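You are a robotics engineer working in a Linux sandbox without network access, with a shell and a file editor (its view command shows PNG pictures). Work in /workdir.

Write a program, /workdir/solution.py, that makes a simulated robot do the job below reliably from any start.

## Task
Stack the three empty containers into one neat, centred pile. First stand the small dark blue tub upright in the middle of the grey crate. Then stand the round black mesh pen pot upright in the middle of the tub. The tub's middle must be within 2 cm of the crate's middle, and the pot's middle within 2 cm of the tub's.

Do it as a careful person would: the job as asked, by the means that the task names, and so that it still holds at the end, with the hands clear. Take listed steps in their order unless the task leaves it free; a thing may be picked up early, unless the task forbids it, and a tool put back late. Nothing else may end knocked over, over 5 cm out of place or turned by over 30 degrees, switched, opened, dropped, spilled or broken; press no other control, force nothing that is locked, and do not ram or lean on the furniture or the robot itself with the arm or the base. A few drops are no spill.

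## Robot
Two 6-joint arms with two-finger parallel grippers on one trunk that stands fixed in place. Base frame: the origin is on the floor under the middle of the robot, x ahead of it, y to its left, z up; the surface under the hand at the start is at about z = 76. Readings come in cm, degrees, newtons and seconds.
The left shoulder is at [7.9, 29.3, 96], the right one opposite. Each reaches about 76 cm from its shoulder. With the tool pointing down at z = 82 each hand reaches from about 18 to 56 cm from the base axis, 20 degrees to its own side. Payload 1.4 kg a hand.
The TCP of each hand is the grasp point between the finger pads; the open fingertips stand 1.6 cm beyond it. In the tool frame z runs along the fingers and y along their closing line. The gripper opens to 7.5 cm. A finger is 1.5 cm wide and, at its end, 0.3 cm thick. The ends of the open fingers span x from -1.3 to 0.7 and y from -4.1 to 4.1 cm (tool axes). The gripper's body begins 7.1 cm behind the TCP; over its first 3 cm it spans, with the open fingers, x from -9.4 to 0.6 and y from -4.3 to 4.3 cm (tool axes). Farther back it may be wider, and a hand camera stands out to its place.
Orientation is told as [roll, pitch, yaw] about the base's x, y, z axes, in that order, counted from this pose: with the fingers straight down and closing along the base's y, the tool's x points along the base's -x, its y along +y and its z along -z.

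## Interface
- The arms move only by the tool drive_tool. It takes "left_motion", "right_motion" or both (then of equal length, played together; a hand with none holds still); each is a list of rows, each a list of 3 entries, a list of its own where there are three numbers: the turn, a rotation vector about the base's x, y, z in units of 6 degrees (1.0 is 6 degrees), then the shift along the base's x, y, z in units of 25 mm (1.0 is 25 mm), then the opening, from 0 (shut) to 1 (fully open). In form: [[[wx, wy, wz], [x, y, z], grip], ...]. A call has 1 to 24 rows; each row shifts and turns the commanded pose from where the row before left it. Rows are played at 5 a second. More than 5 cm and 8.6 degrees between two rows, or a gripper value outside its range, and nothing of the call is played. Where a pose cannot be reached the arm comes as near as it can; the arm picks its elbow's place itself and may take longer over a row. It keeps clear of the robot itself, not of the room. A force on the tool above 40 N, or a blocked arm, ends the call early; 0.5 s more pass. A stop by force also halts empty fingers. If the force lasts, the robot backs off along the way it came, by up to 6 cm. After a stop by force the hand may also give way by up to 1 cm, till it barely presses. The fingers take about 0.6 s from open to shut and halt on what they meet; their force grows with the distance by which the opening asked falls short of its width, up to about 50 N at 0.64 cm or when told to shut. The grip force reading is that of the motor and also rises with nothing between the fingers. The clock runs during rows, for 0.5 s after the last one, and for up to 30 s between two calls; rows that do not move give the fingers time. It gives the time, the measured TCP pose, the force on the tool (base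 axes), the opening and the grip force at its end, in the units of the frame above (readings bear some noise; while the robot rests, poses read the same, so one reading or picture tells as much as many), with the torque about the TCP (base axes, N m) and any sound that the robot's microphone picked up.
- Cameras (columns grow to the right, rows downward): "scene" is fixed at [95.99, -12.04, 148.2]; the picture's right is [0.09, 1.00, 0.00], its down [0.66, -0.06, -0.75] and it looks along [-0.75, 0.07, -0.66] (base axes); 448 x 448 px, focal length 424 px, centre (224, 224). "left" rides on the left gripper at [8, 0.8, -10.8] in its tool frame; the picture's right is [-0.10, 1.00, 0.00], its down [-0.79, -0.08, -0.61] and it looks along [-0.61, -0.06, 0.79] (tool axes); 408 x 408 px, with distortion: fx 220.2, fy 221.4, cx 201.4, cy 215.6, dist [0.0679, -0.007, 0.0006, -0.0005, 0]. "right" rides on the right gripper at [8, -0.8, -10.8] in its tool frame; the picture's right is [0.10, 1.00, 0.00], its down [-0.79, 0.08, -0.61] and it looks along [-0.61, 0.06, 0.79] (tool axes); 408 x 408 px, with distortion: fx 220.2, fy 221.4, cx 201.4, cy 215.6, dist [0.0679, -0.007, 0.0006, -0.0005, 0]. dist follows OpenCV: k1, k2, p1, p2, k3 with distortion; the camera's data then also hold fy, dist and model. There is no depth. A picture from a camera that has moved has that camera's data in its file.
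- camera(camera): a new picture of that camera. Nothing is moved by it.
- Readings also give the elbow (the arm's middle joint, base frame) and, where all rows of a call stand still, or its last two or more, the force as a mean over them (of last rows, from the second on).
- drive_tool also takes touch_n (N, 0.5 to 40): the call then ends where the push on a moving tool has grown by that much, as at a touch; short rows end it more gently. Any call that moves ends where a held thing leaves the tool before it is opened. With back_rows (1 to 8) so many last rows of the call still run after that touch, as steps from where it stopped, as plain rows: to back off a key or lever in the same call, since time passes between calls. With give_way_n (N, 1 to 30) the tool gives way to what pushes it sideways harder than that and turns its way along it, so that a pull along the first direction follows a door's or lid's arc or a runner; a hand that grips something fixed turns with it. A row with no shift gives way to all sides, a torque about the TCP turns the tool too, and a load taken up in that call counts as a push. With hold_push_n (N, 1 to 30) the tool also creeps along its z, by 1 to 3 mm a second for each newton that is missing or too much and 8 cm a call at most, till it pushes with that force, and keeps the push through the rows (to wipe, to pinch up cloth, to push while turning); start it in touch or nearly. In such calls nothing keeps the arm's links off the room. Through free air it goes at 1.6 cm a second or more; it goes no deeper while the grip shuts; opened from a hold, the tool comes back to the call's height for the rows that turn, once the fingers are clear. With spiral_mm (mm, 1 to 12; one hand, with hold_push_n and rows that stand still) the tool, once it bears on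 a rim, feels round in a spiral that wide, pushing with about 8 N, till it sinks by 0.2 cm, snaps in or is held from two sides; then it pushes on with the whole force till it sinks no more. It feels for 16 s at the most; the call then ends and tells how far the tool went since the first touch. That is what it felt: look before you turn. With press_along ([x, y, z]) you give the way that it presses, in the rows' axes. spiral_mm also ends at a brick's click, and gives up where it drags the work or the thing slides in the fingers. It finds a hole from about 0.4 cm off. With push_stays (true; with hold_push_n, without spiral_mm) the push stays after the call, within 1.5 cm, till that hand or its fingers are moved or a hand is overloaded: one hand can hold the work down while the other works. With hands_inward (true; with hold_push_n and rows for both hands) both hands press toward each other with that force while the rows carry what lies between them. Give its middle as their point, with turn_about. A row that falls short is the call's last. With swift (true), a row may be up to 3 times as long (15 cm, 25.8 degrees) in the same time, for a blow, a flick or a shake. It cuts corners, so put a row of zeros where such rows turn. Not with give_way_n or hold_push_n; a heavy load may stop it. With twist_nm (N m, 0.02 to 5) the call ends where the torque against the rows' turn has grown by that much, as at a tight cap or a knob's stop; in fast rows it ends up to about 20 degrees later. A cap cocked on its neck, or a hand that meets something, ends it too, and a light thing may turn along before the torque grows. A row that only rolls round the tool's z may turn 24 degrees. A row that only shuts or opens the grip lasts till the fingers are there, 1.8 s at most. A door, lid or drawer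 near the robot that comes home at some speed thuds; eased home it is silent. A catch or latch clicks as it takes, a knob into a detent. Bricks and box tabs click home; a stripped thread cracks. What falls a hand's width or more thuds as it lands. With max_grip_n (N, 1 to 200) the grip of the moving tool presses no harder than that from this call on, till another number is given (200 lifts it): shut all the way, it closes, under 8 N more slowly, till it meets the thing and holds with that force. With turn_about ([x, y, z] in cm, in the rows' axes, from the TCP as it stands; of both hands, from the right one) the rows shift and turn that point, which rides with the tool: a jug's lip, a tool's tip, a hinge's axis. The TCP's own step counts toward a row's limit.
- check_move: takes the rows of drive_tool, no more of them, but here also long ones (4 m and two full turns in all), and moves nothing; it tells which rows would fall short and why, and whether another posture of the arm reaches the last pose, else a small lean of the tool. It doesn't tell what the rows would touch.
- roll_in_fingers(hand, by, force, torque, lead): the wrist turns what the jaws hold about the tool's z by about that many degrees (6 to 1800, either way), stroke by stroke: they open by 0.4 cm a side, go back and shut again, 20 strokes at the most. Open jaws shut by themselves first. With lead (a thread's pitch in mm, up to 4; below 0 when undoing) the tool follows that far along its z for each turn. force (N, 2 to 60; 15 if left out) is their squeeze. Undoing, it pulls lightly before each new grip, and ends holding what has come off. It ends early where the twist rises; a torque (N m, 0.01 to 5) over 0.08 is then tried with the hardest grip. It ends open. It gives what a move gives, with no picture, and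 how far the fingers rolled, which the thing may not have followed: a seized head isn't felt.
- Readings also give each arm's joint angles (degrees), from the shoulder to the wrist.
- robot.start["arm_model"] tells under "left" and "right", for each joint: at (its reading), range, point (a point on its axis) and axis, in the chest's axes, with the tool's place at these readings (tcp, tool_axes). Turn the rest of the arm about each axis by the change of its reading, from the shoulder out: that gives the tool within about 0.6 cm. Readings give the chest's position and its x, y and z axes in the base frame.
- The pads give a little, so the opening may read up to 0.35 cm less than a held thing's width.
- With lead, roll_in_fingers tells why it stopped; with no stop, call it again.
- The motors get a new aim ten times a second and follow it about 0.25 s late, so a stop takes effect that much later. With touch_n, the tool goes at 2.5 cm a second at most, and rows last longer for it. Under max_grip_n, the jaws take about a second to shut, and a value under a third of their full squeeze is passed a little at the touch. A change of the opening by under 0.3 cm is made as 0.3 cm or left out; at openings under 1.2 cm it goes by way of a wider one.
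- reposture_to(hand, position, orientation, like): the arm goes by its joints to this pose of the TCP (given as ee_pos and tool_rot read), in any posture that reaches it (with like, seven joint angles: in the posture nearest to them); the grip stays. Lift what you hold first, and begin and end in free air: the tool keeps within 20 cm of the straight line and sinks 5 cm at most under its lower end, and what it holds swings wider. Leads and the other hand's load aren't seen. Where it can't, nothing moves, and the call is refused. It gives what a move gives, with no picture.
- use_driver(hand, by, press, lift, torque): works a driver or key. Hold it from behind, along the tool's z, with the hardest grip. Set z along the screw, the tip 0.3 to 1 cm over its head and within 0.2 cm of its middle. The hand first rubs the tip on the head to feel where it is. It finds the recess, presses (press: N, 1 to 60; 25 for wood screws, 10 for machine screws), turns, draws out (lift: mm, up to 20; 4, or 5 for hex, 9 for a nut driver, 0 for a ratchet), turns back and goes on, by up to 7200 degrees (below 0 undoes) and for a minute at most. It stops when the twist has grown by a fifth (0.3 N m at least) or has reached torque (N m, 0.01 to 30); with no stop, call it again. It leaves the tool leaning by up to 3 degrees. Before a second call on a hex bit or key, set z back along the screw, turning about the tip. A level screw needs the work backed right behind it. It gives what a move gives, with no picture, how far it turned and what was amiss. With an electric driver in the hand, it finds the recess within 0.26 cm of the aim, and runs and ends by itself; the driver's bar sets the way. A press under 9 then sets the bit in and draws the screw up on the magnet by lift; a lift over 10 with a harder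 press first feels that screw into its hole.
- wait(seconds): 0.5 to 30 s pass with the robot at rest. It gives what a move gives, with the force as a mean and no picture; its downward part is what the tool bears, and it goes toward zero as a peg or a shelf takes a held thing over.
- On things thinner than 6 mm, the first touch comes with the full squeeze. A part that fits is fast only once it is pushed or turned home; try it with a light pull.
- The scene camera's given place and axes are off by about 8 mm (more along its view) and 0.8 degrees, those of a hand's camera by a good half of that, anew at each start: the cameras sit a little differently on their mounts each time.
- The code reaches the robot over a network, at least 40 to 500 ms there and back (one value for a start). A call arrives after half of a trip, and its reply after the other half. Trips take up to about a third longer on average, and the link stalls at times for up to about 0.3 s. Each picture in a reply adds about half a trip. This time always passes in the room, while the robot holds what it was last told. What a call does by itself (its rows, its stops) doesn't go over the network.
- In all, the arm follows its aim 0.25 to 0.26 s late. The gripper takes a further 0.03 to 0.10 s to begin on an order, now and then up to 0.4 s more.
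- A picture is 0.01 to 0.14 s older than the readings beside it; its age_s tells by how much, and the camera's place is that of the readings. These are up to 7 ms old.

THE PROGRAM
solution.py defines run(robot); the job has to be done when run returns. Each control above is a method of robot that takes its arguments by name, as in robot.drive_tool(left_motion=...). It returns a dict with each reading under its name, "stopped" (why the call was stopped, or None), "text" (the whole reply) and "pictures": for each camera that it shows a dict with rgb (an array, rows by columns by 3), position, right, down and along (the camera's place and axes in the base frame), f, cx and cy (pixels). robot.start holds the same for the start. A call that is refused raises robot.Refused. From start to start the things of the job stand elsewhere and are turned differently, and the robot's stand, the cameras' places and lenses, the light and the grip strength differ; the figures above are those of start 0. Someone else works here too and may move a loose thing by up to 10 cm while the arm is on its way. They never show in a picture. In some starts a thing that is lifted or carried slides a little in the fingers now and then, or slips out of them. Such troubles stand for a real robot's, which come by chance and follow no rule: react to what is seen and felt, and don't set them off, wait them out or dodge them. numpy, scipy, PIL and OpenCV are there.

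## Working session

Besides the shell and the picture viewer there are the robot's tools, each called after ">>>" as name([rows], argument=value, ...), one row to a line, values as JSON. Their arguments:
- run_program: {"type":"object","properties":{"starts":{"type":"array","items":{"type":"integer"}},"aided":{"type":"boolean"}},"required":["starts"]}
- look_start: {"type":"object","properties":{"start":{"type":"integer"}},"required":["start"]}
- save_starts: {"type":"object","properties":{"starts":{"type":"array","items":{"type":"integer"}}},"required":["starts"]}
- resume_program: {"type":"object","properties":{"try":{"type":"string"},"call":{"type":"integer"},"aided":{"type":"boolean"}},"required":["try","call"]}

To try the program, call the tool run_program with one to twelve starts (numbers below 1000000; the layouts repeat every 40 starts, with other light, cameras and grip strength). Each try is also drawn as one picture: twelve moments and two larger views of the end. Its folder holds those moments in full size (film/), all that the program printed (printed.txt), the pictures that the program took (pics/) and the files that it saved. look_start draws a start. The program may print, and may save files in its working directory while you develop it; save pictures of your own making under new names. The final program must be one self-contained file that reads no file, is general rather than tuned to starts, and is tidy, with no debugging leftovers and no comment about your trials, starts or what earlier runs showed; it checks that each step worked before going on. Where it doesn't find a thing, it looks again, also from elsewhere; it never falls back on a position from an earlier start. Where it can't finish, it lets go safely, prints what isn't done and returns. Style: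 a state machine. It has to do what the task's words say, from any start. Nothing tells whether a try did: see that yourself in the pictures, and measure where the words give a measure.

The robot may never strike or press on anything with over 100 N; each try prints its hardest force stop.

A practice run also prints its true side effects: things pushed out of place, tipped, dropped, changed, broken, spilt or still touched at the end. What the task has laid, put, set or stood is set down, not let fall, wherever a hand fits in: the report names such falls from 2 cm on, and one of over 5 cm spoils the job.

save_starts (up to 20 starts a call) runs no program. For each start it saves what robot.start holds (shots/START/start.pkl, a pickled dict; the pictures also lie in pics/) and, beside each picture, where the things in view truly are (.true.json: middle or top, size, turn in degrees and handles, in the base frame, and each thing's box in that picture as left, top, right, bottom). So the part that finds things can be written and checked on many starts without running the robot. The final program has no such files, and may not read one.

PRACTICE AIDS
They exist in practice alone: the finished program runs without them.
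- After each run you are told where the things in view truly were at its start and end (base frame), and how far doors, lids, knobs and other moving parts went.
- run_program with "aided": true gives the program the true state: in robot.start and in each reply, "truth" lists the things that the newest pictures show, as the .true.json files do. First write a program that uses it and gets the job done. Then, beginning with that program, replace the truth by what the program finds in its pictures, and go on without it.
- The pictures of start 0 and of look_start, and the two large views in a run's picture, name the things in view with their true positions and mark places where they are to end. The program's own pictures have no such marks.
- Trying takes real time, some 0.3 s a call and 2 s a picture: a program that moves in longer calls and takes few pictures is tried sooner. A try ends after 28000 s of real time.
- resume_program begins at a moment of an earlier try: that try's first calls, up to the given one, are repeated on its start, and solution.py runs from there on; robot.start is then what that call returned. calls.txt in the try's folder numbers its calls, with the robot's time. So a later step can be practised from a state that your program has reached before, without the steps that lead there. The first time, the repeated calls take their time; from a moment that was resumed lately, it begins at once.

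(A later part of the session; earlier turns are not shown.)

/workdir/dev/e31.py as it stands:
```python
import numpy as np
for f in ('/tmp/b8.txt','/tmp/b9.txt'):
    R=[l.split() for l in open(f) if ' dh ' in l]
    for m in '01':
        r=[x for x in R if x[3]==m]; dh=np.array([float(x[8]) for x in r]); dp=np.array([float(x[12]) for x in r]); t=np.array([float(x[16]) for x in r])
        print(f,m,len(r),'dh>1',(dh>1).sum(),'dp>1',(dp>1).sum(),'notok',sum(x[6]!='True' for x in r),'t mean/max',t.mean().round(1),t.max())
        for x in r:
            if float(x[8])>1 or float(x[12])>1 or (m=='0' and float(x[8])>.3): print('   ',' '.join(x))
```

```bash
cd /workdir; pgrep -f e30.py; python dev/e31.py | grep -v '^    .* 1 [0-9]* ok' ; grep -h -v '^Done' runs/04[12]_*/printed.txt | head; cat src/a_geom.py src/b_arm.py
```

```text
12716
12718
/tmp/b8.txt 0 106 dh>1 0 dp>1 0 notok 4 t mean/max 3.7 7.6
/tmp/b8.txt 1 106 dh>1 18 dp>1 5 notok 4 t mean/max 3.7 7.8
/tmp/b9.txt 0 65 dh>1 1 dp>1 0 notok 4 t mean/max 6.1 11.2
    1050 102 look_down_at 0 25 ok True dh 0.42 dt 0.88 dp 0.08 ds 14 t 10.5
    1054 120 approach 0 42 ok False dh 0.33 dt 0.58 dp 0.04 ds 1 t 1.7
    1063 041 look_down_at 0 48 ok False dh 1.08 dt 2.89 dp 0.04 ds 13 t 5.7
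/tmp/b9.txt 1 65 dh>1 6 dp>1 1 notok 4 t mean/max 6.2 11.2
"""Stands the tub in the middle of the crate, then the pen pot in the middle of the tub.

Models of the containers are fitted to the edges in the pictures of the scene and hand cameras; the same fit
tells where a hand truly is and how a held thing sits in it. A container is carried by a pinch on its wall,
along a path planned round the others. The state machine at the end looks after each step whether it worked.
"""

import contextlib
import itertools
from collections import namedtuple

import cv2
import numpy as np
from scipy.optimize import minimize
from scipy.spatial.transform import Rotation

# ------------------------------------------------------------------ geometry (cm, degrees)

TABLE_Z = 76.0
SIDES = ("left", "right")
TOOL_DOWN = np.diag([-1.0, 1.0, -1.0])


def frame(position=(0, 0, 0), axes=np.eye(3)):
    """4 x 4 poses from positions and rotation matrices; leading axes broadcast."""
    position, axes = np.asarray(position, float), np.asarray(axes, float)
    pose = np.zeros(np.broadcast_shapes(position.shape[:-1], axes.shape[:-2]) + (4, 4))
    pose[..., :3, :3], pose[..., :3, 3], pose[..., 3, 3] = axes, position, 1
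    return pose


def turn(axis, degrees):
    """Poses that turn about one of the axes x, y, z."""
    i = "xyz".index(axis)
    j, k = (i + 1) % 3, (i + 2) % 3
    angle = np.radians(degrees)
    pose = frame(np.zeros(np.shape(angle) + (3,)))
    pose[..., j, j] = pose[..., k, k] = np.cos(angle)
    pose[..., k, j], pose[..., j, k] = np.sin(angle), -np.sin(angle)
    return pose


def moved(pose, points):
    return points @ np.swapaxes(pose[..., :3, :3], -1, -2) + pose[..., None, :3, 3]


def placed(pose, balls):
    return np.c_[moved(pose, balls[:, :3]), balls[:, 3]]


def raised(pose, height):
    return frame((0, 0, height)) @ pose


def standing(x, y, z, yaw):
    return frame((x, y, z)) @ turn("z", yaw)


def is_fallen(pose):
    return pose[2, 2] < np.cos(np.radians(10))


def is_lying(pose):
    return pose[2, 2] < np.cos(np.radians(80))


def yaw_of(pose):
    return np.degrees(np.arctan2(pose[1, 0], pose[0, 0]))


def gap_between(a, b):
    """Shift and turn (a rotation vector) that lead from pose a to pose b, in base axes."""
    return b[:3, 3] - a[:3, 3], Rotation.from_matrix(b[:3, :3] @ a[:3, :3].T).as_rotvec(degrees=True)


def tool_pose(coords):
    """Tool poses from x, y, z, roll, pitch, yaw as the robot tells them."""
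    c = np.asarray(coords, float)
    return frame(c[..., :3]) @ turn("z", c[..., 5]) @ turn("y", c[..., 4]) @ turn("x", c[..., 3]) @ frame(axes=TOOL_DOWN)


def tool_coords(pose):
    return np.r_[pose[:3, 3], Rotation.from_matrix(pose[:3, :3] @ TOOL_DOWN).as_euler("xyz", degrees=True)]


def outline(half_x, half_y, radius, z, step):
    """Points round a level rounded rectangle, and their outward normals."""
    points, normals = [], []
    for quarter, (out, along) in enumerate([(half_x, half_y), (half_y, half_x)] * 2):
        axes = turn("z", 90 * quarter)[:3, :3]
        count = round(2 * (along - radius) / step)
        for i in range(count):
            points.append(axes @ (out, ((2 * i + 1) / count - 1) * (along - radius), z))
            normals.append(axes[:, 0])
        count = round(np.pi / 2 * radius / step)
        for i in range(count):
            normal = turn("z", 90 * (i + 0.5) / count)[:3, 0]
            points.append(axes @ ((out - radius, along - radius, z) + radius * normal))
            normals.append(axes @ normal)
    return np.array(points), np.array(normals)


# ------------------------------------------------------------------ the containers

# How an edge looks: weights of the steps, from outside to inside, in brightness, in brightness
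# either way, in colour away from the table's orange, and in colour toward blue.
LIGHT_GREY = (1.0, 0.0, 1.0, -1.0)
DARK_GREY = (-0.35, 0.6, 1.2, -2.0)
DARK_BLUE = (-0.25, 0.25, 1.1, 1.4)
LIT = (1.0, 0.0, 0.0, 0.0)


def edges(points, outward, look, tangents=None):
    """Rows of point, outward direction, tangent and look. Edges are level unless tangents are given."""
    tangents = np.cross(outward, (0, 0, 1)) if tangents is None else tangents
    return np.hstack([np.broadcast_to(part, (len(points), np.shape(part)[-1])) for part in (points, outward, tangents, look)])


class Container:
    """An open container. Its frame lies under the middle of its foot, x along its length."""

    yaws = range(0, 180, 3)
    least_support = 0.47  # the share of its edges that a picture must confirm

    def __init__(self, name, length, width, height, corner, taper, wall, floor):
        self.name, self.half, self.height = name, np.array([length, width]) / 2, height
        self.corner, self.taper, self.wall, self.floor = corner, taper, wall, floor
        levels = [self.ring(z, step=2.5)[0] for z in np.linspace(0, height, 4)]
        self.balls = np.c_[np.vstack(levels), np.zeros(sum(map(len, levels)))]
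        self.fine_rim = self.ring(height, step=0.15)

    def ring(self, z, inset=0.0, step=1.0):
        inset += self.taper * (1 - z / self.height)
        return outline(*(self.half - inset), self.corner - inset, z, step)

    def beside_wall(self, points):
        """Level distance of points in its frame from the wall's middle, below 0 inside."""
        x = np.abs(points[..., 0]) - (self.half[0] - self.corner)
        y = np.abs(points[..., 1]) - (self.half[1] - self.corner)
        outside = np.hypot(np.maximum(x, 0), np.maximum(y, 0)) + np.minimum(np.maximum(x, y), 0) - self.corner
        return outside + self.wall / 2 + self.taper * np.clip(1 - points[..., 2] / self.height, 0, 1)

    def distance(self, points):
        """Distance of points in its frame from its walls, below 0 within them."""
        side, above = np.abs(self.beside_wall(points)) - self.wall / 2, points[..., 2] - self.height
        return np.hypot(np.maximum(side, 0), np.maximum(above, 0)) + np.minimum(np.maximum(side, above), 0)

    def middle(self, pose):
        return pose[..., :3, 3] + pose[..., :3, 2] * self.height / 2

    def surrounds(self, pose, point):
        return self.beside_wall(moved(np.linalg.inv(pose), point[None]))[0] < 0

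    def same_place(self, a, b, within=1.2):
        twist = (yaw_of(a) - yaw_of(b) + 90) % 180 - 90 if len(self.yaws) > 1 else 0
        apart = np.linalg.norm((a - b)[:3] @ [(0, 0), (0, 0), (0, self.height), (1, 1)], axis=0)
        return apart.max() < within and abs(twist) < 4 * within

    def faces(self, eye, points, normals):
        """Whether the wall's outer face at these points is turned toward the eye."""
        return ((eye - points) * (normals - (0, 0, self.taper / self.height))).sum(-1) > 0

    def flanks(self, eye, look):
        """The two upright edges of its silhouette."""
        points, normals = self.fine_rim
        front = self.faces(eye, points, normals)
        flanks = [np.zeros((0, 13))]
        for i in np.nonzero(front != np.roll(front, 1))[0]:
            down = -self.taper * normals[i] - (0, 0, self.height)
            shares = np.linspace(0.12, 0.88, int(self.height))[:, None]
            flanks.append(edges(points[i] + shares * down, normals[i], look, down / np.linalg.norm(down)))
        return np.vstack(flanks)

    def hides(self, eye, points):
        """Which of the points in its frame lie behind its walls or under its floor."""
        rays = eye - points
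        first, last = (np.clip((z - points[:, 2]) / np.maximum(rays[:, 2], 1e-3), 0, 1) for z in (0, self.height))
        side = self.beside_wall(points + np.linspace(first, last, 10)[..., None] * rays)
        meets, leaves = side.min(0) < self.wall / 2 - 0.1, side.max(0) > -self.wall / 2 - 0.1
        return meets & (leaves | (points[:, 2] < 0.1)) & (last > 0.002)


class Crate(Container):
    least_support = 0.38
    hole_pitch = np.array([4.256, 4.82, 0])

    def __init__(self):
        super().__init__("crate", 40.0, 30.0, 17.0, corner=2.0, taper=0.0, wall=1.0, floor=1.2)
        inner, normals = self.ring(self.height, self.wall, 1.2)
        hole, sides = outline(1.25, 1.25, 0, self.floor, 1.25)
        grid = [self.hole_pitch * (i - 3.5, j - 2, 0) for i in range(8) for j in range(5)]
        self.rings = [edges(*self.ring(self.height, 0, 1.2), LIGHT_GREY), edges(inner, -normals, LIT),
                      np.vstack([edges(hole + place, -sides, LIGHT_GREY) for place in grid])]
        self.foot = edges(*self.ring(0, 0.4, 1.2), LIGHT_GREY)

    def edges(self, eye):
        outer, inner, holes = self.rings
        shown = [holes[~self.hides(eye, holes[:, :3])], self.flanks(eye, LIGHT_GREY),
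                 self.foot[self.faces(eye, self.foot[:, :3], self.foot[:, 3:6])]]
        return np.vstack(shown + [outer, inner] * int(eye[2] > self.height + 2))


class Tub(Container):
    def __init__(self):
        super().__init__("tub", 21.5, 12.7, 9.1, corner=2.0, taper=0.82, wall=0.25, floor=0.3)
        self.rings = [edges(*self.ring(z, 0, 0.5), DARK_BLUE) for z in (self.height, 0)]

    def edges(self, eye):
        rim, foot = self.rings
        near = self.faces(eye, rim[:, :3], rim[:, 3:6])
        return np.vstack([rim[~near], edges(rim[near, :3], rim[near, 3:6], LIT), self.flanks(eye, DARK_BLUE),
                          foot[self.faces(eye, foot[:, :3], foot[:, 3:6])]])


class Pot(Container):
    yaws = [0]
    least_support_in_crate = 0.41  # its edges show less against the other containers than against the table

    def __init__(self):
        super().__init__("pot", 8.0, 8.0, 9.8, corner=4.0, taper=0.0, wall=0.35, floor=0.3)
        inner, normals = self.ring(9.5, 0.5, 0.4)
        self.rings = [edges(*self.ring(9.5, -0.15, 0.4), DARK_GREY), edges(inner, -normals, DARK_GREY),
                      edges(*self.ring(0.5, -0.1, 0.4), DARK_GREY)]
        # The wire bands at its rim and foot: middle line, half section, and which of their two outlines show.
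        self.bands = [(self.ring(9.5, 0.18, 0.4), np.array([0.17, 0.17, 0.36]), (1, -1)),
                      (self.ring(0.52, 0.18, 0.4), np.array([0.18, 0.18, 0.54]), (1,))]

    def toppled(self, bearing, tilt=90):
        """Its pose with its middle over the origin and its lowest point at 0, tilted that far toward that bearing."""
        level = self.half[0] * np.sin(np.radians(tilt)) + self.height / 2 * np.cos(np.radians(tilt))
        return standing(0, 0, level, bearing) @ turn("y", tilt) @ frame((0, 0, -self.height / 2))

    def edges(self, eye):
        shown = [self.flanks(eye, DARK_GREY)]
        for (points, normals), section, signs in self.bands:
            tangents = np.cross(normals, (0, 0, 1))
            across = np.cross(eye - points, tangents) * np.sign(eye[2] - points[:, 2:])
            across /= np.linalg.norm(across * section, axis=1, keepdims=True)
            shown += [edges(points + s * across * section**2, s * across, DARK_GREY, tangents) for s in signs]
        return np.vstack(shown)


STACK = CRATE, TUB, POT = Crate(), Tub(), Pot()


# ------------------------------------------------------------------ the arms

FULL_OPENING = 7.5
ELBOW_SLACK = 0.8  # reach that is left unused: an arm that is nearly straight reads its friction as a great force


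class Trouble(Exception):
    """A step did not go as it should."""


def hand_balls(opening):
    """Balls (x, y, z, radius) that fill a hand, in its tool frame. The fingertips come first."""
    tips = [(0.2, 1.2, 0.3), (-0.8, 1.2, 0.3), (0.1, -0.4, 0.6), (-1.4, -0.4, 0.6), (0, -2, 1), (-2.3, -2, 1)]
    roots = [(0, -4.5, 1.6), (-4.5, -4.5, 1.6), (0, -7, 2.3), (-4.5, -7, 2.3), (-8.8, -7, 2.3)]
    balls = [(x, s * (opening / 2 + thick - 0.45), z, 0.45) for x, z, thick in tips + roots for s in (-1, 1)]
    balls += [(x, y, -8.5, 1.1) for x in (-0.5, -4.4, -8.3) for y in (-3.4, 0, 3.4)]
    balls += [(-4.4, 0, z, 3.2) for z in (-11, -15, -19)] + [(-8.5, 0, -16.6, 3.5)]
    balls += [(x, 0, -12, 0.9) for x in (0.5, 2.5, 4.5, 6.5)] + [(8.9, y, -12, 1.8) for y in (-0.8, 0.8)]
    return np.array(balls)


TIP_BALLS = 12


class Fingers:
    """The fingers as the hand's own camera sees them, in the tool frame."""

    INNER = np.array([(0.55, 0, 1.47), (-0.73, 0, 1.37), (-2.23, 0, -0.5), (-4.12, 0, -3.5)])
    OUTER = np.array([(0.55, 0.18, 1.47), (0.55, 0.42, 0), (0.55, 0.94, -2), (0.55, 2.04, -4.5)])
    ROOT = np.array([(0.55, 3.1, -6.6), (-6.3, 0, -7)])

    def __init__(self, opening):
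        self.hulls, pieces = [], []
        for mirror in np.array([(1, 1, 1), (1, -1, 1)]):
            inner, outer, root = ((part + (0, opening / 2, 0)) * mirror for part in (self.INNER, self.OUTER, self.ROOT))
            self.hulls.append(np.c_[np.vstack([inner, outer, root]), np.full(10, 0.22)])
            for line, outward in ((inner, (0, -1, 0.3)), (outer, (0, 1, 0.3))):
                for a, b in zip(line, line[1:]):
                    length = np.linalg.norm(b - a)
                    points = np.linspace(a, b, int(4 * length) + 2)[1:-1]
                    pieces.append(edges(points, mirror * outward, DARK_GREY, (b - a) / length))
        self.rows = np.vstack(pieces)

    def edges(self, eye):
        return self.rows


class Arm:
    """One arm: its kinematics, its readings and how far they are off."""

    def __init__(self, robot, side):
        self.robot, self.side = robot, side
        model = robot.start["arm_model"][side]
        point, tool = np.array(model["point"]), frame(model["tcp"], np.transpose(model["tool_axes"]))
        self.base = np.r_[point[0, :2], point[1, 2]] + robot.start["chest position"]
        self.shoulder_out = np.linalg.norm(point[1, :2] - point[0, :2])
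        self.upper, self.fore = np.linalg.norm(point[3] - point[1]), np.linalg.norm(point[4] - point[3])
        wrist = point[6] + tool[:3, 2] * (tool[:3, 2] @ (point[5] - point[6]))
        self.neck = np.linalg.norm(wrist - point[4])
        self.wrist = moved(np.linalg.inv(tool), wrist[None])[0]
        self.pitch_limit, self.roll_limit = model["range"][4][1], model["range"][6][1]
        self.shift, self.twist = np.zeros(3), np.eye(3)
        self.mount = None  # the camera's pose in the tool frame
        self.travel = np.inf  # how far it has moved since its camera last told where it is
        self.failed_picks = []  # tool poses at which it set out to take something and did not get it
        self.command = self.read = self.reading(robot.start)
        self.grip, self.opening = 1.0, robot.start[side + "_width"]

    def reading(self, reply):
        return tool_pose(np.r_[reply[self.side + "_ee_pos"], reply[self.side + "_tool_rot"]])

    def note(self, reply):
        shift, rotation = gap_between(self.read, self.reading(reply))
        way = np.linalg.norm(np.r_[shift, 0.3 * rotation])
        self.read, self.opening = self.reading(reply), reply[self.side + "_width"]
        self.travel, self.shift = self.travel + way, self.shift * np.exp(-way / 60)

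    @property
    def pose(self):
        """Where the tool is believed to be."""
        return frame(self.read[:3, 3] + self.shift, self.read[:3, :3] @ self.twist)

    def believe(self, pose):
        self.travel = 0.0
        self.shift, self.twist = pose[:3, 3] - self.read[:3, 3], self.read[:3, :3].T @ pose[:3, :3]

    def as_read(self, poses):
        return frame(poses[..., :3, 3] - self.shift, poses[..., :3, :3] @ self.twist.T)

    def posture(self, poses):
        """For tool poses as read: the reach to spare (cm, or 3 degrees of a joint for each) and the joints' places."""
        wrist = moved(poses, self.wrist[None])[..., 0, :] - self.base
        radius = np.hypot(wrist[..., 0], wrist[..., 1])
        out, up = wrist * (1, 1, 0) / radius[..., None], np.array([0, 0, 1.0])
        pitch = np.arctan2((poses[..., :3, 2] * out).sum(-1), poses[..., 2, 2]) % (2 * np.pi)
        ahead = radius - self.shoulder_out - self.neck * np.sin(pitch)
        above = wrist[..., 2] - self.neck * np.cos(pitch)
        span = np.hypot(ahead, above)
        bend = np.arccos(np.clip((span**2 - self.upper**2 - self.fore**2) / (2 * self.upper * self.fore), -1, 1))
        lean = np.arctan2(ahead, above) - np.arctan2(self.fore * np.sin(bend), self.upper + self.fore * np.cos(bend))
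        wrist_pitch = np.degrees(pitch - lean - bend) - 13.8
        across = np.cos(pitch)[..., None] * out - np.sin(pitch)[..., None] * up
        roll = np.degrees(np.arctan2((poses[..., :3, 1] * across).sum(-1), (poses[..., :3, 0] * across).sum(-1)))
        aside = np.degrees(np.arcsin(np.clip((poses[..., :3, 2] * np.cross(out, up)).sum(-1), -1, 1)))
        spare = np.minimum.reduce([self.upper + self.fore - ELBOW_SLACK - span, radius - 17, span - 18, (75 - abs(aside)) / 3,
                                   (self.pitch_limit - abs(wrist_pitch)) / 3, (self.roll_limit - abs(roll)) / 3])
        shoulder = self.base + self.shoulder_out * out
        elbow = shoulder + self.upper * (np.sin(lean)[..., None] * out + np.cos(lean)[..., None] * up)
        return spare, (shoulder, elbow, shoulder + ahead[..., None] * out + above[..., None] * up)

    def spare_reach(self, poses):
        return self.posture(self.as_read(poses))[0]

    def link_balls(self, pose):
        """Balls round the upper arm and the forearm with the tool at that pose, in the base frame."""
        shoulder, elbow, end = self.posture(self.as_read(pose))[1]
        places = np.vstack([np.linspace(shoulder - (0, 0, 5), elbow, 8), np.linspace(elbow, end, 7)])
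        return np.c_[places, np.full(len(places), 4.8)]

    def eased(self, command):
        """The command, leaned outward about the TCP by as little as brings it well within reach."""
        x, y = command[:2, 3] - self.base[:2]
        bearing = np.degrees(np.arctan2(y, x))
        leans = turn("z", bearing) @ turn("y", -np.arange(13)) @ turn("z", -bearing)
        options = frame(command[:3, 3], leans[:, :3, :3] @ command[:3, :3])
        return options[np.minimum(self.posture(options)[0], 0).argmax()]

    def follow(self, poses, step=3.5):
        """Drives through the tool poses, at most step cm a row."""
        self.command_through(self.as_read(np.array(poses)), step)
        if not self.is_at(poses[-1], 3.5):
            raise Trouble(f"the {self.side} arm fell short")

    def nudge(self, goal, step=1.0, **options):
        """Adds what lies between the tool and a nearby goal to the command, and so keeps what makes up for the sag."""
        shift, rotation = gap_between(self.pose, goal)
        axes = Rotation.from_rotvec(rotation, degrees=True).as_matrix() @ self.command[:3, :3]
        self.command_through([frame(self.command[:3, 3] + shift, axes)], step, **options)

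    def is_at(self, goal, within):
        shift, rotation = gap_between(self.pose, goal)
        return np.linalg.norm(shift) < within and np.linalg.norm(rotation) < 5 * within

    def settle(self, goal, within=0.3):
        """Takes up what the soft joints leave between the tool and a nearby goal in free air."""
        if not self.is_at(goal, 6):
            raise Trouble(f"the {self.side} hand is not near where it should be")
        for _ in range(3):
            if not self.is_at(goal, within):
                self.nudge(goal)

    def command_through(self, commands, step, **options):
        rows = []
        for command in map(self.eased, commands):
            shift, rotation = gap_between(self.command, command)
            count = int(max(1, np.ceil(np.linalg.norm(shift) / step), np.ceil(np.linalg.norm(rotation) / 7)))
            rows += [[(rotation / count / 6).tolist(), (shift / count / 2.5).tolist(), self.grip]] * count
            self.command = command
        for first in range(0, len(rows), 24):
            if not self.play(rows[first:first + 24], **options):
                break

    def drag(self, goal):
        """Presses lightly on what is under the fingers, takes it along to the goal, opens and lifts off it."""
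        press = {"hold_push_n": 4, "press_along": [0, 0, -1]}
        try:
            self.play([[[0, 0, 0], [0, 0, 0], self.grip]] * 8, **press)
            for _ in range(2):
                self.nudge(raised(goal, self.pose[2, 3] - goal[2, 3]), step=0.8, **press)
        finally:
            self.set_opening(FULL_OPENING)
            self.play([[[0, 0, 0], [0, 0, 1], self.grip]] * 4)
            self.command = self.read

    def set_opening(self, opening):
        if self.grip != opening / FULL_OPENING:
            self.grip = opening / FULL_OPENING
            self.play([[[0, 0, 0], [0, 0, 0], self.grip]] * 3)

    def pinches_wall(self):
        return self.grip == 0 and 0.1 < self.opening < 1.6

    def play(self, rows, **options):
        """Plays rows and tells whether all of them were within reach."""
        try:
            reply = self.robot.drive_tool(**{self.side + "_motion": rows}, **options)
        except self.robot.Refused as refusal:
            self.command = self.read
            raise Trouble(f"the {self.side} arm refused a move: {refusal}") from refusal
        self.note(reply)
        reached = "out of reach" not in reply["text"]
        if reply["stopped"] or not reached:
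            self.command = self.read
        if reply["stopped"]:
            raise Trouble(f"the {self.side} arm {reply['stopped']}")
        return reached
```

>>> run_program(starts=[1064,1068,1069,1076,1107,1108,1109,1110,1111,1112,1113,1114])

```text
start 1064: the program ran to its end; ended at 204 s after 87 calls; force stops 0; side effects: none; picture: runs/043_start1064/film.png
truly, at the start (base frame, cm): small plastic tub middle [54.0, 24.0, 80.5], turned 0.0 degrees; crate top [57.0, -7.0, 77.2], turned -90.0 degrees; pen pot middle [48.0, -37.0, 80.9], turned -90.0 degrees; small plastic tub top [54.0, 24.0, 76.3], turned 0.0 degrees; hand-out crate middle [57.0, -7.0, 84.5], turned -90.0 degrees; wet wipe pack middle [43.4, 73.8, 78.5], turned -40.0 degrees; travel wipe sachet middle [45.3, 78.8, 81.5], turned -78.0 degrees
truly, at the end (base frame, cm): small plastic tub middle [56.9, -6.9, 81.7], turned -90.0 degrees; crate top [57.0, -7.0, 77.2], turned -90.0 degrees; pen pot middle [57.0, -6.7, 82.4], turned -71.0 degrees
Done: the tub is 0.2 cm off the crate's middle, the pot 0.2 cm off the tub's.

start 1068: the program ran to its end; ended at 337 s after 150 calls; force stops 0; side effects: none; picture: runs/043_start1068/film.png
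truly, at the start (base frame, cm): small plastic tub middle [39.0, 34.0, 80.5], turned 0.0 degrees; crate top [42.0, 3.0, 77.2], turned -90.0 degrees; pen pot middle [33.0, -27.0, 80.9], turned -90.0 degrees; small plastic tub top [39.0, 34.0, 76.3], turned 0.0 degrees; hand-out crate middle [42.0, 3.0, 84.5], turned -90.0 degrees; wet wipe pack middle [28.4, 83.8, 78.5], turned -40.0 degrees; travel wipe sachet middle [30.3, 88.8, 81.5], turned -78.0 degrees; wet wipe pack middle [45.2, 85.9, 83.6], turned -7.0 degrees; wet wipe pack middle [36.4, 90.9, 78.5], turned -37.0 degrees; wet wipe pack middle [55.8, 81.2, 78.5], turned -4.0 degrees; wet wipe pack middle [54.2, 91.5, 87.6], turned -88.0 degrees; packing card middle [45.0, -36.0, 76.0], turned -86.0 degrees
truly, at the end (base frame, cm): small plastic tub middle [41.5, 2.8, 81.7], turned -90.0 degrees; crate top [42.0, 3.0, 77.2], turned -90.0 degrees; pen pot middle [41.5, 2.9, 82.4], turned 17.0 degrees; small plastic tub top [41.5, 2.8, 77.5], turned -90.0 degrees; packing card middle [45.0, -36.0, 76.0], turned -86.0 degrees; rubber stamp middle [41.0, -53.2, 79.9], turned -82.0 degrees; hand-out crate middle [42.0, 3.0, 84.5], turned -90.0 degrees
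truly, parts that move: kitchen scale tare button slides from 0 (shut) to 2 (open) mm: -0 at the start, -0 to -0 on the way, -0 at the end
carry: the right arm stopped in row 7 (right hand): the held thing left the tool; the commanded pose is now the measured one
grasp: the fingers missed the pot
Done: the tub is 0.5 cm off the crate's middle, the pot 0.2 cm off the tub's.

start 1069: the program ran to its end; ended at 282 s after 124 calls; force stops 0; side effects: none; picture: runs/043_start1069/film.png
truly, at the start (base frame, cm): small plastic tub middle [49.0, 24.0, 80.5], turned 0.0 degrees; crate top [52.0, -7.0, 77.2], turned -90.0 degrees; pen pot middle [43.0, -37.0, 80.9], turned -90.0 degrees; small plastic tub top [49.0, 24.0, 76.3], turned 0.0 degrees; hand-out crate middle [52.0, -7.0, 84.5], turned -90.0 degrees; wet wipe pack middle [38.4, 73.8, 78.5], turned -40.0 degrees; travel wipe sachet middle [40.3, 78.8, 81.5], turned -78.0 degrees; wet wipe pack middle [55.2, 75.9, 83.6], turned -7.0 degrees; wet wipe pack middle [46.4, 80.9, 78.5], turned -37.0 degrees; wet wipe pack middle [65.8, 71.2, 78.5], turned -4.0 degrees; wet wipe pack middle [64.2, 81.5, 87.6], turned -88.0 degrees; wet wipe pack middle [54.7, 89.8, 83.4], turned -165.0 degrees; wet wipe pack middle [51.4, 90.6, 78.5], turned -33.0 degrees
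truly, at the end (base frame, cm): small plastic tub middle [51.9, -7.2, 81.7], turned -90.0 degrees; pen pot middle [52.5, -6.7, 82.4], turned -89.0 degrees; small plastic tub top [51.9, -7.2, 77.5], turned -90.0 degrees; hand-out crate middle [52.0, -7.0, 84.5], turned -90.0 degrees; packing card middle [55.0, -46.0, 76.0], turned -86.0 degrees
truly, parts that move: kitchen scale tare button slides from 0 (shut) to 2 (open) mm: -0 at the start, -0 to -0 on the way, -0 at the end
Done: the tub is 0.1 cm off the crate's middle, the pot 1.0 cm off the tub's.

start 1076: the program ran to its end; ended at 259 s after 106 calls; force stops 0; side effects: none; picture: runs/043_start1076/film.png
truly, at the start (base frame, cm): small plastic tub middle [44.0, 29.0, 80.5], turned 0.0 degrees; crate top [47.0, -2.0, 77.2], turned -90.0 degrees; pen pot middle [38.0, -32.0, 80.9], turned -90.0 degrees; small plastic tub top [44.0, 29.0, 76.3], turned 0.0 degrees; hand-out crate middle [47.0, -2.0, 84.5], turned -90.0 degrees; wet wipe pack middle [33.4, 78.8, 78.5], turned -40.0 degrees; travel wipe sachet middle [35.3, 83.8, 81.5], turned -78.0 degrees; wet wipe pack middle [50.2, 80.9, 83.6], turned -7.0 degrees; wet wipe pack middle [41.4, 85.9, 78.5], turned -37.0 degrees; packing card middle [50.0, -41.0, 76.0], turned -86.0 degrees; wet wipe pack middle [60.8, 76.2, 78.5], turned -4.0 degrees; wet wipe pack middle [59.2, 86.5, 87.6], turned -88.0 degrees
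truly, at the end (base frame, cm): small plastic tub middle [46.9, -2.3, 81.7], turned -90.0 degrees; crate top [47.0, -2.0, 77.2], turned -90.0 degrees; pen pot middle [47.0, -2.2, 82.4], turned -105.0 degrees; small plastic tub top [46.9, -2.3, 77.5], turned -90.0 degrees; packing card middle [50.0, -41.0, 76.0], turned -86.0 degrees; rubber stamp middle [44.0, -60.0, 79.9], turned -80.0 degrees; hand-out crate middle [47.0, -2.0, 84.5], turned -90.0 degrees
truly, parts that move: kitchen scale tare button slides from 0 (shut) to 2 (open) mm: -0 at the start, -0 to -0 on the way, -0 at the end
Done: the tub is 0.3 cm off the crate's middle, the pot 0.2 cm off the tub's.

start 1107: the program ran to its end; ended at 350 s after 158 calls; force stops 0; side effects: none; picture: runs/043_start1107/film.png
truly, at the start (base frame, cm): small plastic tub middle [44.0, 34.0, 80.5], turned 0.0 degrees; crate top [47.0, 3.0, 77.2], turned -90.0 degrees; pen pot middle [38.0, -27.0, 80.9], turned -90.0 degrees; small plastic tub top [44.0, 34.0, 76.3], turned 0.0 degrees; hand-out crate middle [47.0, 3.0, 84.5], turned -90.0 degrees; packing card middle [50.0, -36.0, 76.0], turned -86.0 degrees
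truly, at the end (base frame, cm): small plastic tub middle [46.5, 2.7, 81.7], turned -89.0 degrees; pen pot middle [46.7, 2.4, 82.4], turned -84.0 degrees; packing card middle [50.0, -36.0, 76.0], turned -86.0 degrees; rubber stamp middle [44.0, -55.0, 79.9], turned -80.0 degrees; hand-out crate middle [47.0, 3.0, 84.5], turned -90.0 degrees
truly, parts that move: kitchen scale tare button slides from 0 (shut) to 2 (open) mm: -0 at the start, -0 to -0 on the way, -0 at the end
align: the hand does not come to rest over the place
Done: the tub is 0.8 cm off the crate's middle, the pot 0.9 cm off the tub's.

start 1108: the program ran to its end; ended at 195 s after 84 calls; force stops 0; side effects: none; picture: runs/043_start1108/film.png
truly, at the start (base frame, cm): small plastic tub middle [39.0, 34.0, 80.5], turned 0.0 degrees; crate top [42.0, 3.0, 77.2], turned -90.0 degrees; pen pot middle [33.0, -27.0, 80.9], turned -90.0 degrees; small plastic tub top [39.0, 34.0, 76.3], turned 0.0 degrees; hand-out crate middle [42.0, 3.0, 84.5], turned -90.0 degrees; packing card middle [45.0, -36.0, 76.0], turned -86.0 degrees
truly, at the end (base frame, cm): small plastic tub middle [41.9, 2.7, 81.7], turned -90.0 degrees; crate top [42.0, 3.0, 77.2], turned -90.0 degrees; pen pot middle [42.6, 3.1, 82.4], turned -91.0 degrees; small plastic tub top [41.9, 2.7, 77.5], turned -90.0 degrees; packing card middle [45.0, -36.0, 76.0], turned -86.0 degrees; rubber stamp middle [39.0, -55.0, 79.9], turned -80.0 degrees; hand-out crate middle [42.0, 3.0, 84.5], turned -90.0 degrees
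truly, parts that move: kitchen scale tare button slides from 0 (shut) to 2 (open) mm: -0 at the start, -0 to -0 on the way, -0 at the end
Done: the tub is 0.3 cm off the crate's middle, the pot 0.6 cm off the tub's.

start 1109: the program ran to its end; ended at 252 s after 120 calls; force stops 0; side effects: none; picture: runs/043_start1109/film.png
truly, at the start (base frame, cm): small plastic tub middle [49.0, 24.0, 80.5], turned 0.0 degrees; crate top [52.0, -7.0, 77.2], turned -90.0 degrees; pen pot middle [43.0, -37.0, 80.9], turned -90.0 degrees; small plastic tub top [49.0, 24.0, 76.3], turned 0.0 degrees; hand-out crate middle [52.0, -7.0, 84.5], turned -90.0 degrees; wet wipe pack middle [38.4, 73.8, 78.5], turned -40.0 degrees; travel wipe sachet middle [40.3, 78.8, 81.5], turned -78.0 degrees; wet wipe pack middle [55.2, 75.9, 83.6], turned -7.0 degrees; wet wipe pack middle [46.4, 80.9, 78.5], turned -37.0 degrees
truly, at the end (base frame, cm): small plastic tub middle [51.8, -6.7, 81.7], turned -90.0 degrees; crate top [52.0, -7.0, 77.2], turned -90.0 degrees; pen pot middle [51.3, -7.0, 82.4], turned -105.0 degrees; hand-out crate middle [52.0, -7.0, 84.5], turned -90.0 degrees; packing card middle [55.0, -46.0, 76.0], turned -86.0 degrees
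truly, parts that move: kitchen scale tare button slides from 0 (shut) to 2 (open) mm: -0 at the start, -0 to -0 on the way, -0 at the end
Done: the tub is 0.4 cm off the crate's middle, the pot 0.3 cm off the tub's.

start 1110: the program ran to its end; ended at 177 s after 81 calls; force stops 0; side effects: none; picture: runs/043_start1110/film.png
truly, at the start (base frame, cm): small plastic tub middle [39.0, 24.0, 80.5], turned 0.0 degrees; crate top [42.0, -7.0, 77.2], turned -90.0 degrees; pen pot middle [33.0, -37.0, 80.9], turned -90.0 degrees; small plastic tub top [39.0, 24.0, 76.3], turned 0.0 degrees; hand-out crate middle [42.0, -7.0, 84.5], turned -90.0 degrees; wet wipe pack middle [28.4, 73.8, 78.5], turned -40.0 degrees; travel wipe sachet middle [30.3, 78.8, 81.5], turned -78.0 degrees; wet wipe pack middle [45.2, 75.9, 83.6], turned -7.0 degrees; packing card middle [45.0, -46.0, 76.0], turned -86.0 degrees; wet wipe pack middle [36.4, 80.9, 78.5], turned -37.0 degrees; wet wipe pack middle [55.8, 71.2, 78.5], turned -4.0 degrees
truly, at the end (base frame, cm): small plastic tub middle [41.8, -7.3, 81.7], turned 0.0 degrees; crate top [42.0, -7.0, 77.2], turned -90.0 degrees; pen pot middle [41.9, -7.0, 82.4], turned -86.0 degrees; small plastic tub top [41.8, -7.3, 77.5], turned 0.0 degrees; packing card middle [45.0, -46.0, 76.0], turned -86.0 degrees; hand-out crate middle [42.0, -7.0, 84.5], turned -90.0 degrees; rubber stamp middle [39.0, -65.0, 79.9], turned -80.0 degrees
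Done: the tub is 0.4 cm off the crate's middle, the pot 0.9 cm off the tub's.

start 1111: the program ran to its end; ended at 228 s after 115 calls; force stops 0; side effects: none; picture: runs/043_start1111/film.png
truly, at the start (base frame, cm): small plastic tub middle [44.0, 24.0, 80.5], turned 0.0 degrees; crate top [47.0, -7.0, 77.2], turned -90.0 degrees; pen pot middle [38.0, -37.0, 80.9], turned -90.0 degrees; small plastic tub top [44.0, 24.0, 76.3], turned 0.0 degrees; hand-out crate middle [47.0, -7.0, 84.5], turned -90.0 degrees; wet wipe pack middle [33.4, 73.8, 78.5], turned -40.0 degrees; travel wipe sachet middle [35.3, 78.8, 81.5], turned -78.0 degrees; wet wipe pack middle [50.2, 75.9, 83.6], turned -7.0 degrees; wet wipe pack middle [41.4, 80.9, 78.5], turned -37.0 degrees
truly, at the end (base frame, cm): small plastic tub middle [47.1, -7.1, 81.7], turned -90.0 degrees; crate top [47.0, -7.0, 77.2], turned -90.0 degrees; pen pot middle [47.3, -7.1, 82.4], turned -94.0 degrees; small plastic tub top [47.1, -7.1, 77.5], turned -90.0 degrees; hand-out crate middle [47.0, -7.0, 84.5], turned -90.0 degrees; packing card middle [50.0, -46.0, 76.0], turned -86.0 degrees
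truly, parts that move: kitchen scale tare button slides from 0 (shut) to 2 (open) mm: -0 at the start, -0 to -0 on the way, -0 at the end
Done: the tub is 0.1 cm off the crate's middle, the pot 0.2 cm off the tub's.

start 1112: the program ran to its end; ended at 233 s after 112 calls; force stops 0; side effects: none; picture: runs/043_start1112/film.png
truly, at the start (base frame, cm): small plastic tub middle [44.0, 24.0, 80.5], turned 0.0 degrees; crate top [47.0, -7.0, 77.2], turned -90.0 degrees; pen pot middle [38.0, -37.0, 80.9], turned -90.0 degrees; small plastic tub top [44.0, 24.0, 76.3], turned 0.0 degrees; hand-out crate middle [47.0, -7.0, 84.5], turned -90.0 degrees; wet wipe pack middle [33.4, 73.8, 78.5], turned -40.0 degrees; travel wipe sachet middle [35.3, 78.8, 81.5], turned -78.0 degrees; packing card middle [50.0, -46.0, 76.0], turned -86.0 degrees; wet wipe pack middle [50.2, 75.9, 83.6], turned -7.0 degrees; wet wipe pack middle [41.4, 80.9, 78.5], turned -37.0 degrees
truly, at the end (base frame, cm): small plastic tub middle [47.1, -7.4, 81.7], turned -91.0 degrees; pen pot middle [47.2, -7.2, 82.4], turned -91.0 degrees; hand-out crate middle [47.0, -7.0, 84.5], turned -90.0 degrees; packing card middle [50.0, -46.0, 76.0], turned -86.0 degrees
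truly, parts that move: kitchen scale tare button slides from 0 (shut) to 2 (open) mm: -0 at the start, -0 to -0 on the way, -0 at the end
Done: the tub is 0.3 cm off the crate's middle, the pot 0.2 cm off the tub's.

start 1113: the program ran to its end; ended at 252 s after 122 calls; force stops 0; side effects: none; picture: runs/043_start1113/film.png
truly, at the start (base frame, cm): small plastic tub middle [49.0, 24.0, 80.5], turned 0.0 degrees; pen pot middle [43.0, -37.0, 80.9], turned -90.0 degrees; small plastic tub top [49.0, 24.0, 76.3], turned 0.0 degrees; hand-out crate middle [52.0, -7.0, 84.5], turned -90.0 degrees; wet wipe pack middle [38.4, 73.8, 78.5], turned -40.0 degrees; travel wipe sachet middle [40.3, 78.8, 81.5], turned -78.0 degrees; wet wipe pack middle [55.2, 75.9, 83.6], turned -7.0 degrees; wet wipe pack middle [46.4, 80.9, 78.5], turned -37.0 degrees; wet wipe pack middle [64.2, 81.5, 87.6], turned -88.0 degrees; wet wipe pack middle [54.7, 89.8, 83.4], turned -165.0 degrees
truly, at the end (base frame, cm): small plastic tub middle [51.8, -7.0, 81.7], turned -91.0 degrees; pen pot middle [52.3, -6.7, 82.4], turned -72.0 degrees; hand-out crate middle [52.0, -7.0, 84.5], turned -90.0 degrees; packing card middle [55.0, -46.0, 76.0], turned -86.0 degrees
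truly, parts that move: kitchen scale tare button slides from 0 (shut) to 2 (open) mm: -0 at the start, -0 to -0 on the way, -0 at the end
Done: the tub is 0.1 cm off the crate's middle, the pot 0.8 cm off the tub's.

start 1114: the program ran to its end; ended at 222 s after 84 calls; force stops 0; side effects: none; picture: runs/043_start1114/film.png
truly, at the start (base frame, cm): small plastic tub middle [44.0, 34.0, 80.5], turned 0.0 degrees; crate top [47.0, 3.0, 77.2], turned -90.0 degrees; pen pot middle [38.0, -27.0, 80.9], turned -90.0 degrees; small plastic tub top [44.0, 34.0, 76.3], turned 0.0 degrees; hand-out crate middle [47.0, 3.0, 84.5], turned -90.0 degrees
truly, at the end (base frame, cm): small plastic tub middle [47.4, 2.9, 81.7], turned -90.0 degrees; crate top [47.0, 3.0, 77.2], turned -90.0 degrees; pen pot middle [47.6, 2.9, 82.4], turned -92.0 degrees; packing card middle [50.0, -36.0, 76.0], turned -86.0 degrees; rubber stamp middle [44.0, -55.0, 79.9], turned -80.0 degrees; hand-out crate middle [47.0, 3.0, 84.5], turned -90.0 degrees
truly, parts that move: kitchen scale tare button slides from 0 (shut) to 2 (open) mm: -0 at the start, -0 to -0 on the way, -0 at the end
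Done: the tub is 0.5 cm off the crate's middle, the pot 0.4 cm off the tub's.
```

View /workdir/runs/043_start1068/film.png

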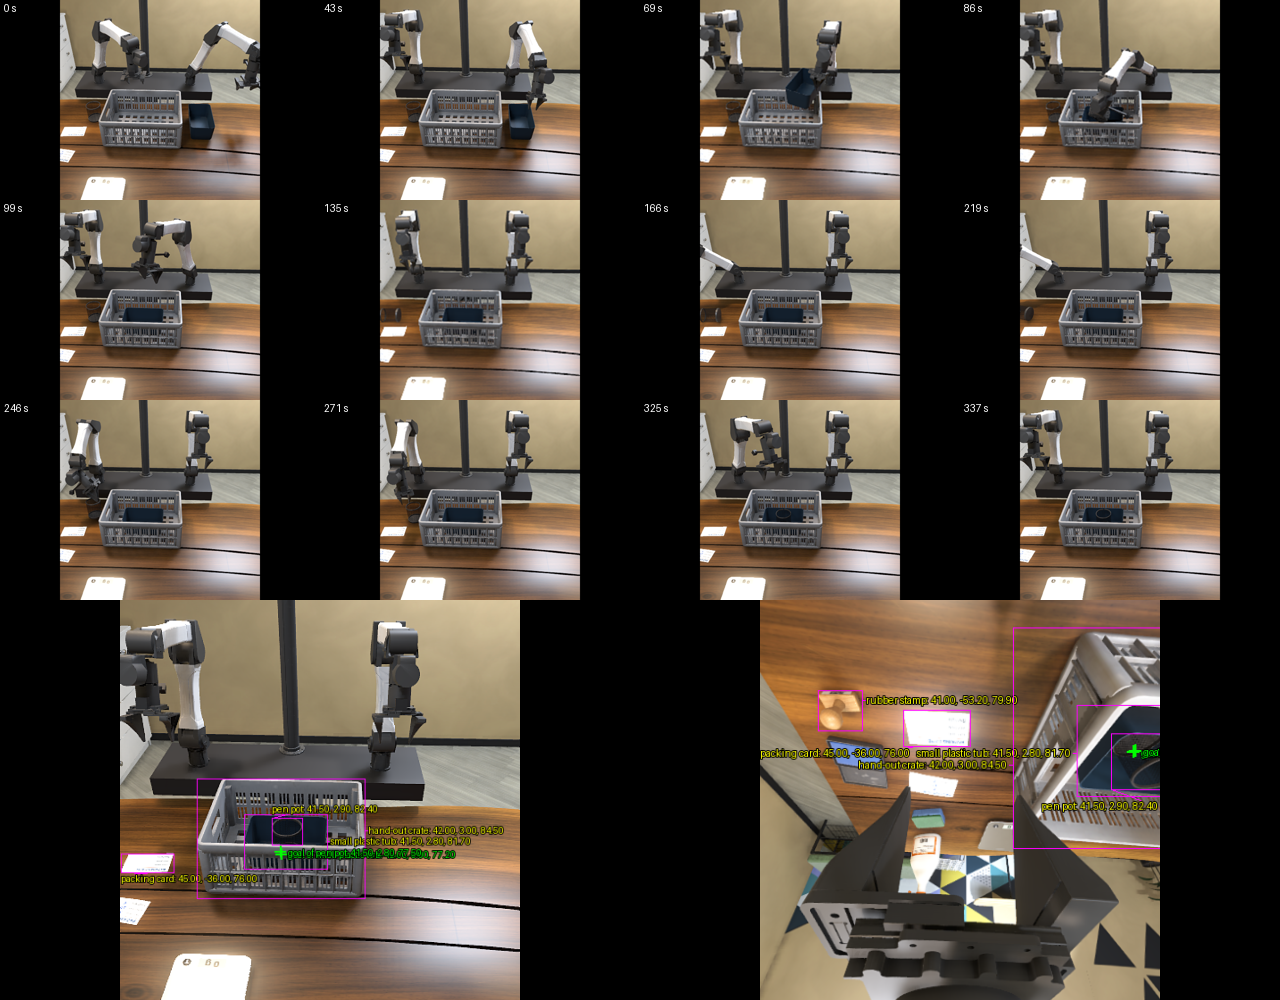

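View /workdir/runs/043_start1107/film.png

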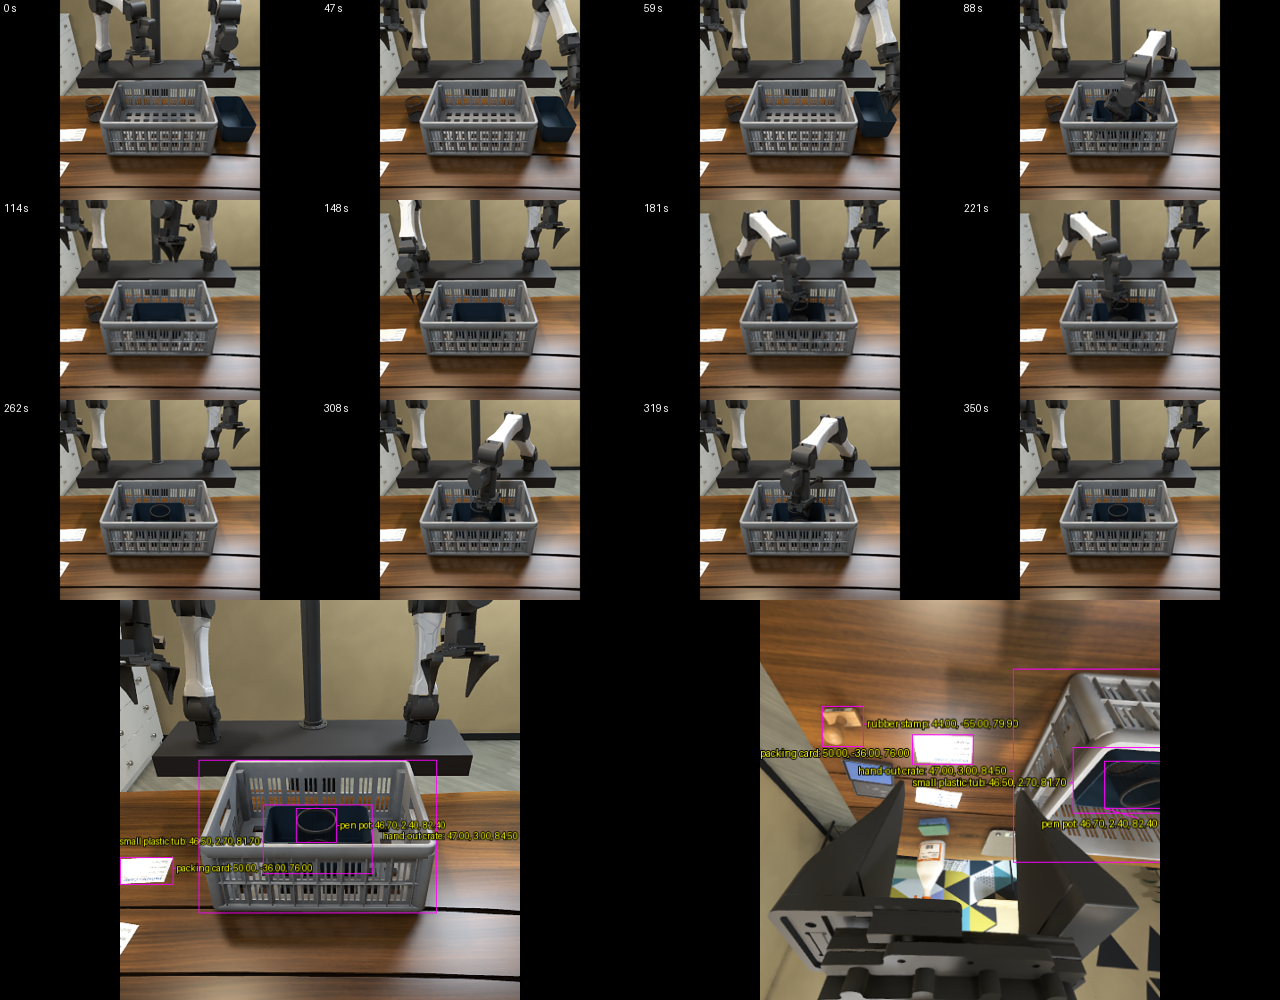

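```bash
cd /workdir; cut -c1-150 runs/043_start1107/calls.txt | sed -n '1,160p' | awk '{printf "%s | ", $0; if (NR%3==0) print ""}' | cut -c1-330 | head -60
```

```text
1 2.3 s drive_tool | 2 5.7 s drive_tool | 3 6.1 s camera | 
4 7.0 s camera | 5 7.7 s camera | 6 8.2 s camera | 
7 8.7 s camera | 8 37.2 s drive_tool | 9 40.6 s drive_tool | 
10 40.9 s camera | 11 41.4 s camera | 12 46.7 s drive_tool | 
13 47.0 s camera | 14 47.6 s camera | 15 53.1 s drive_tool | 
16 53.4 s camera | 17 53.9 s camera | 18 57.3 s drive_tool | 
19 58.9 s drive_tool | 20 59.3 s camera | 21 59.8 s camera | 
22 68.2 s drive_tool | 23 69.8 s drive_tool | 24 70.2 s camera | 
25 70.7 s camera | 26 80.7 s drive_tool | 27 81.0 s camera | 
28 81.5 s camera | 29 85.4 s drive_tool | 30 86.4 s drive_tool | 
31 87.5 s drive_tool | 32 87.8 s camera | 33 88.3 s camera | 
34 91.5 s drive_tool | 35 92.5 s drive_tool | 36 93.5 s drive_tool | 
37 93.8 s camera | 38 94.3 s camera | 39 97.2 s drive_tool | 
40 98.3 s drive_tool | 41 99.3 s drive_tool | 42 99.7 s camera | 
43 100.2 s camera | 44 103.4 s drive_tool | 45 104.4 s drive_tool | 
46 105.5 s drive_tool | 47 106.5 s drive_tool | 48 108.2 s drive_tool | 
49 110.4 s drive_tool | 50 114.3 s drive_tool | 51 116.1 s drive_tool | 
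52 116.4 s camera | 53 116.9 s camera | 54 127.7 s drive_tool | 
55 129.3 s drive_tool | 56 132.1 s drive_tool | 57 132.5 s camera | 
58 133.0 s camera | 59 137.6 s drive_tool | 60 137.9 s camera | 
61 138.4 s camera | 62 141.0 s drive_tool | 63 142.0 s drive_tool | 
64 142.4 s camera | 65 142.8 s camera | 66 147.2 s drive_tool | 
67 147.5 s camera | 68 148.0 s camera | 69 150.1 s drive_tool | 
70 151.8 s drive_tool | 71 153.4 s drive_tool | 72 153.7 s camera | 
73 154.3 s camera | 74 164.0 s drive_tool | 75 166.9 s drive_tool | 
76 167.2 s camera | 77 167.7 s camera | 78 180.6 s drive_tool | 
79 180.9 s camera | 80 181.4 s camera | 81 185.6 s drive_tool | 
82 186.7 s drive_tool | 83 187.7 s drive_tool | 84 188.0 s camera | 
85 188.5 s camera | 86 192.9 s drive_tool | 87 194.1 s drive_tool | 
88 195.1 s drive_tool | 89 195.4 s camera | 90 196.0 s camera | 
91 199.8 s drive_tool | 92 200.9 s drive_tool | 93 201.9 s drive_tool | 
94 202.2 s camera | 95 202.8 s camera | 96 207.1 s drive_tool | 
97 207.4 s camera | 98 207.9 s camera | 99 220.8 s drive_tool | 
100 221.1 s camera | 101 221.6 s camera | 102 225.3 s drive_tool | 
103 226.3 s drive_tool | 104 226.7 s camera | 105 227.2 s camera | 
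106 230.8 s drive_tool | 107 231.8 s drive_tool | 108 232.2 s camera | 
109 232.7 s camera | 110 236.3 s drive_tool | 111 237.6 s drive_tool | 
112 238.6 s drive_tool | 113 240.3 s drive_tool | 114 242.7 s drive_tool | 
115 244.0 s drive_tool | 116 247.5 s drive_tool | 117 249.3 s drive_tool | 
118 249.7 s camera | 119 250.2 s camera | 120 261.6 s drive_tool | 
121 261.9 s camera | 122 262.4 s camera | 123 262.9 s camera | 
124 282.4 s drive_tool | 125 287.2 s drive_tool | 126 287.5 s camera | 
127 288.0 s camera | 128 293.5 s drive_tool | 129 294.7 s drive_tool | 
130 295.0 s camera | 131 295.5 s camera | 132 300.6 s drive_tool | 
133 300.9 s camera | 134 301.4 s camera | 135 304.4 s drive_tool | 
136 306.0 s drive_tool | 137 307.6 s drive_tool | 138 307.9 s camera | 
139 308.4 s camera | 140 313.5 s drive_tool | 141 313.9 s camera | 
142 314.4 s camera | 143 318.6 s drive_tool | 144 318.9 s camera | 
145 319.5 s camera | 146 323.9 s drive_tool | 147 325.0 s drive_tool | 
148 326.0 s drive_tool | 149 327.6 s drive_tool | 150 330.1 s drive_tool | 
151 333.1 s drive_tool | 152 334.9 s drive_tool | 153 335.3 s camera | 
154 335.8 s camera | 155 348.7 s drive_tool | 156 349.0 s camera | 
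157 349.6 s camera | 158 350.1 s camera | 
```

>>> save_starts(starts=[1107])

```text
shots/1107: start.pkl, pics/000_scene.true.json, pics/000_right.true.json, pics/000_left.true.json
```

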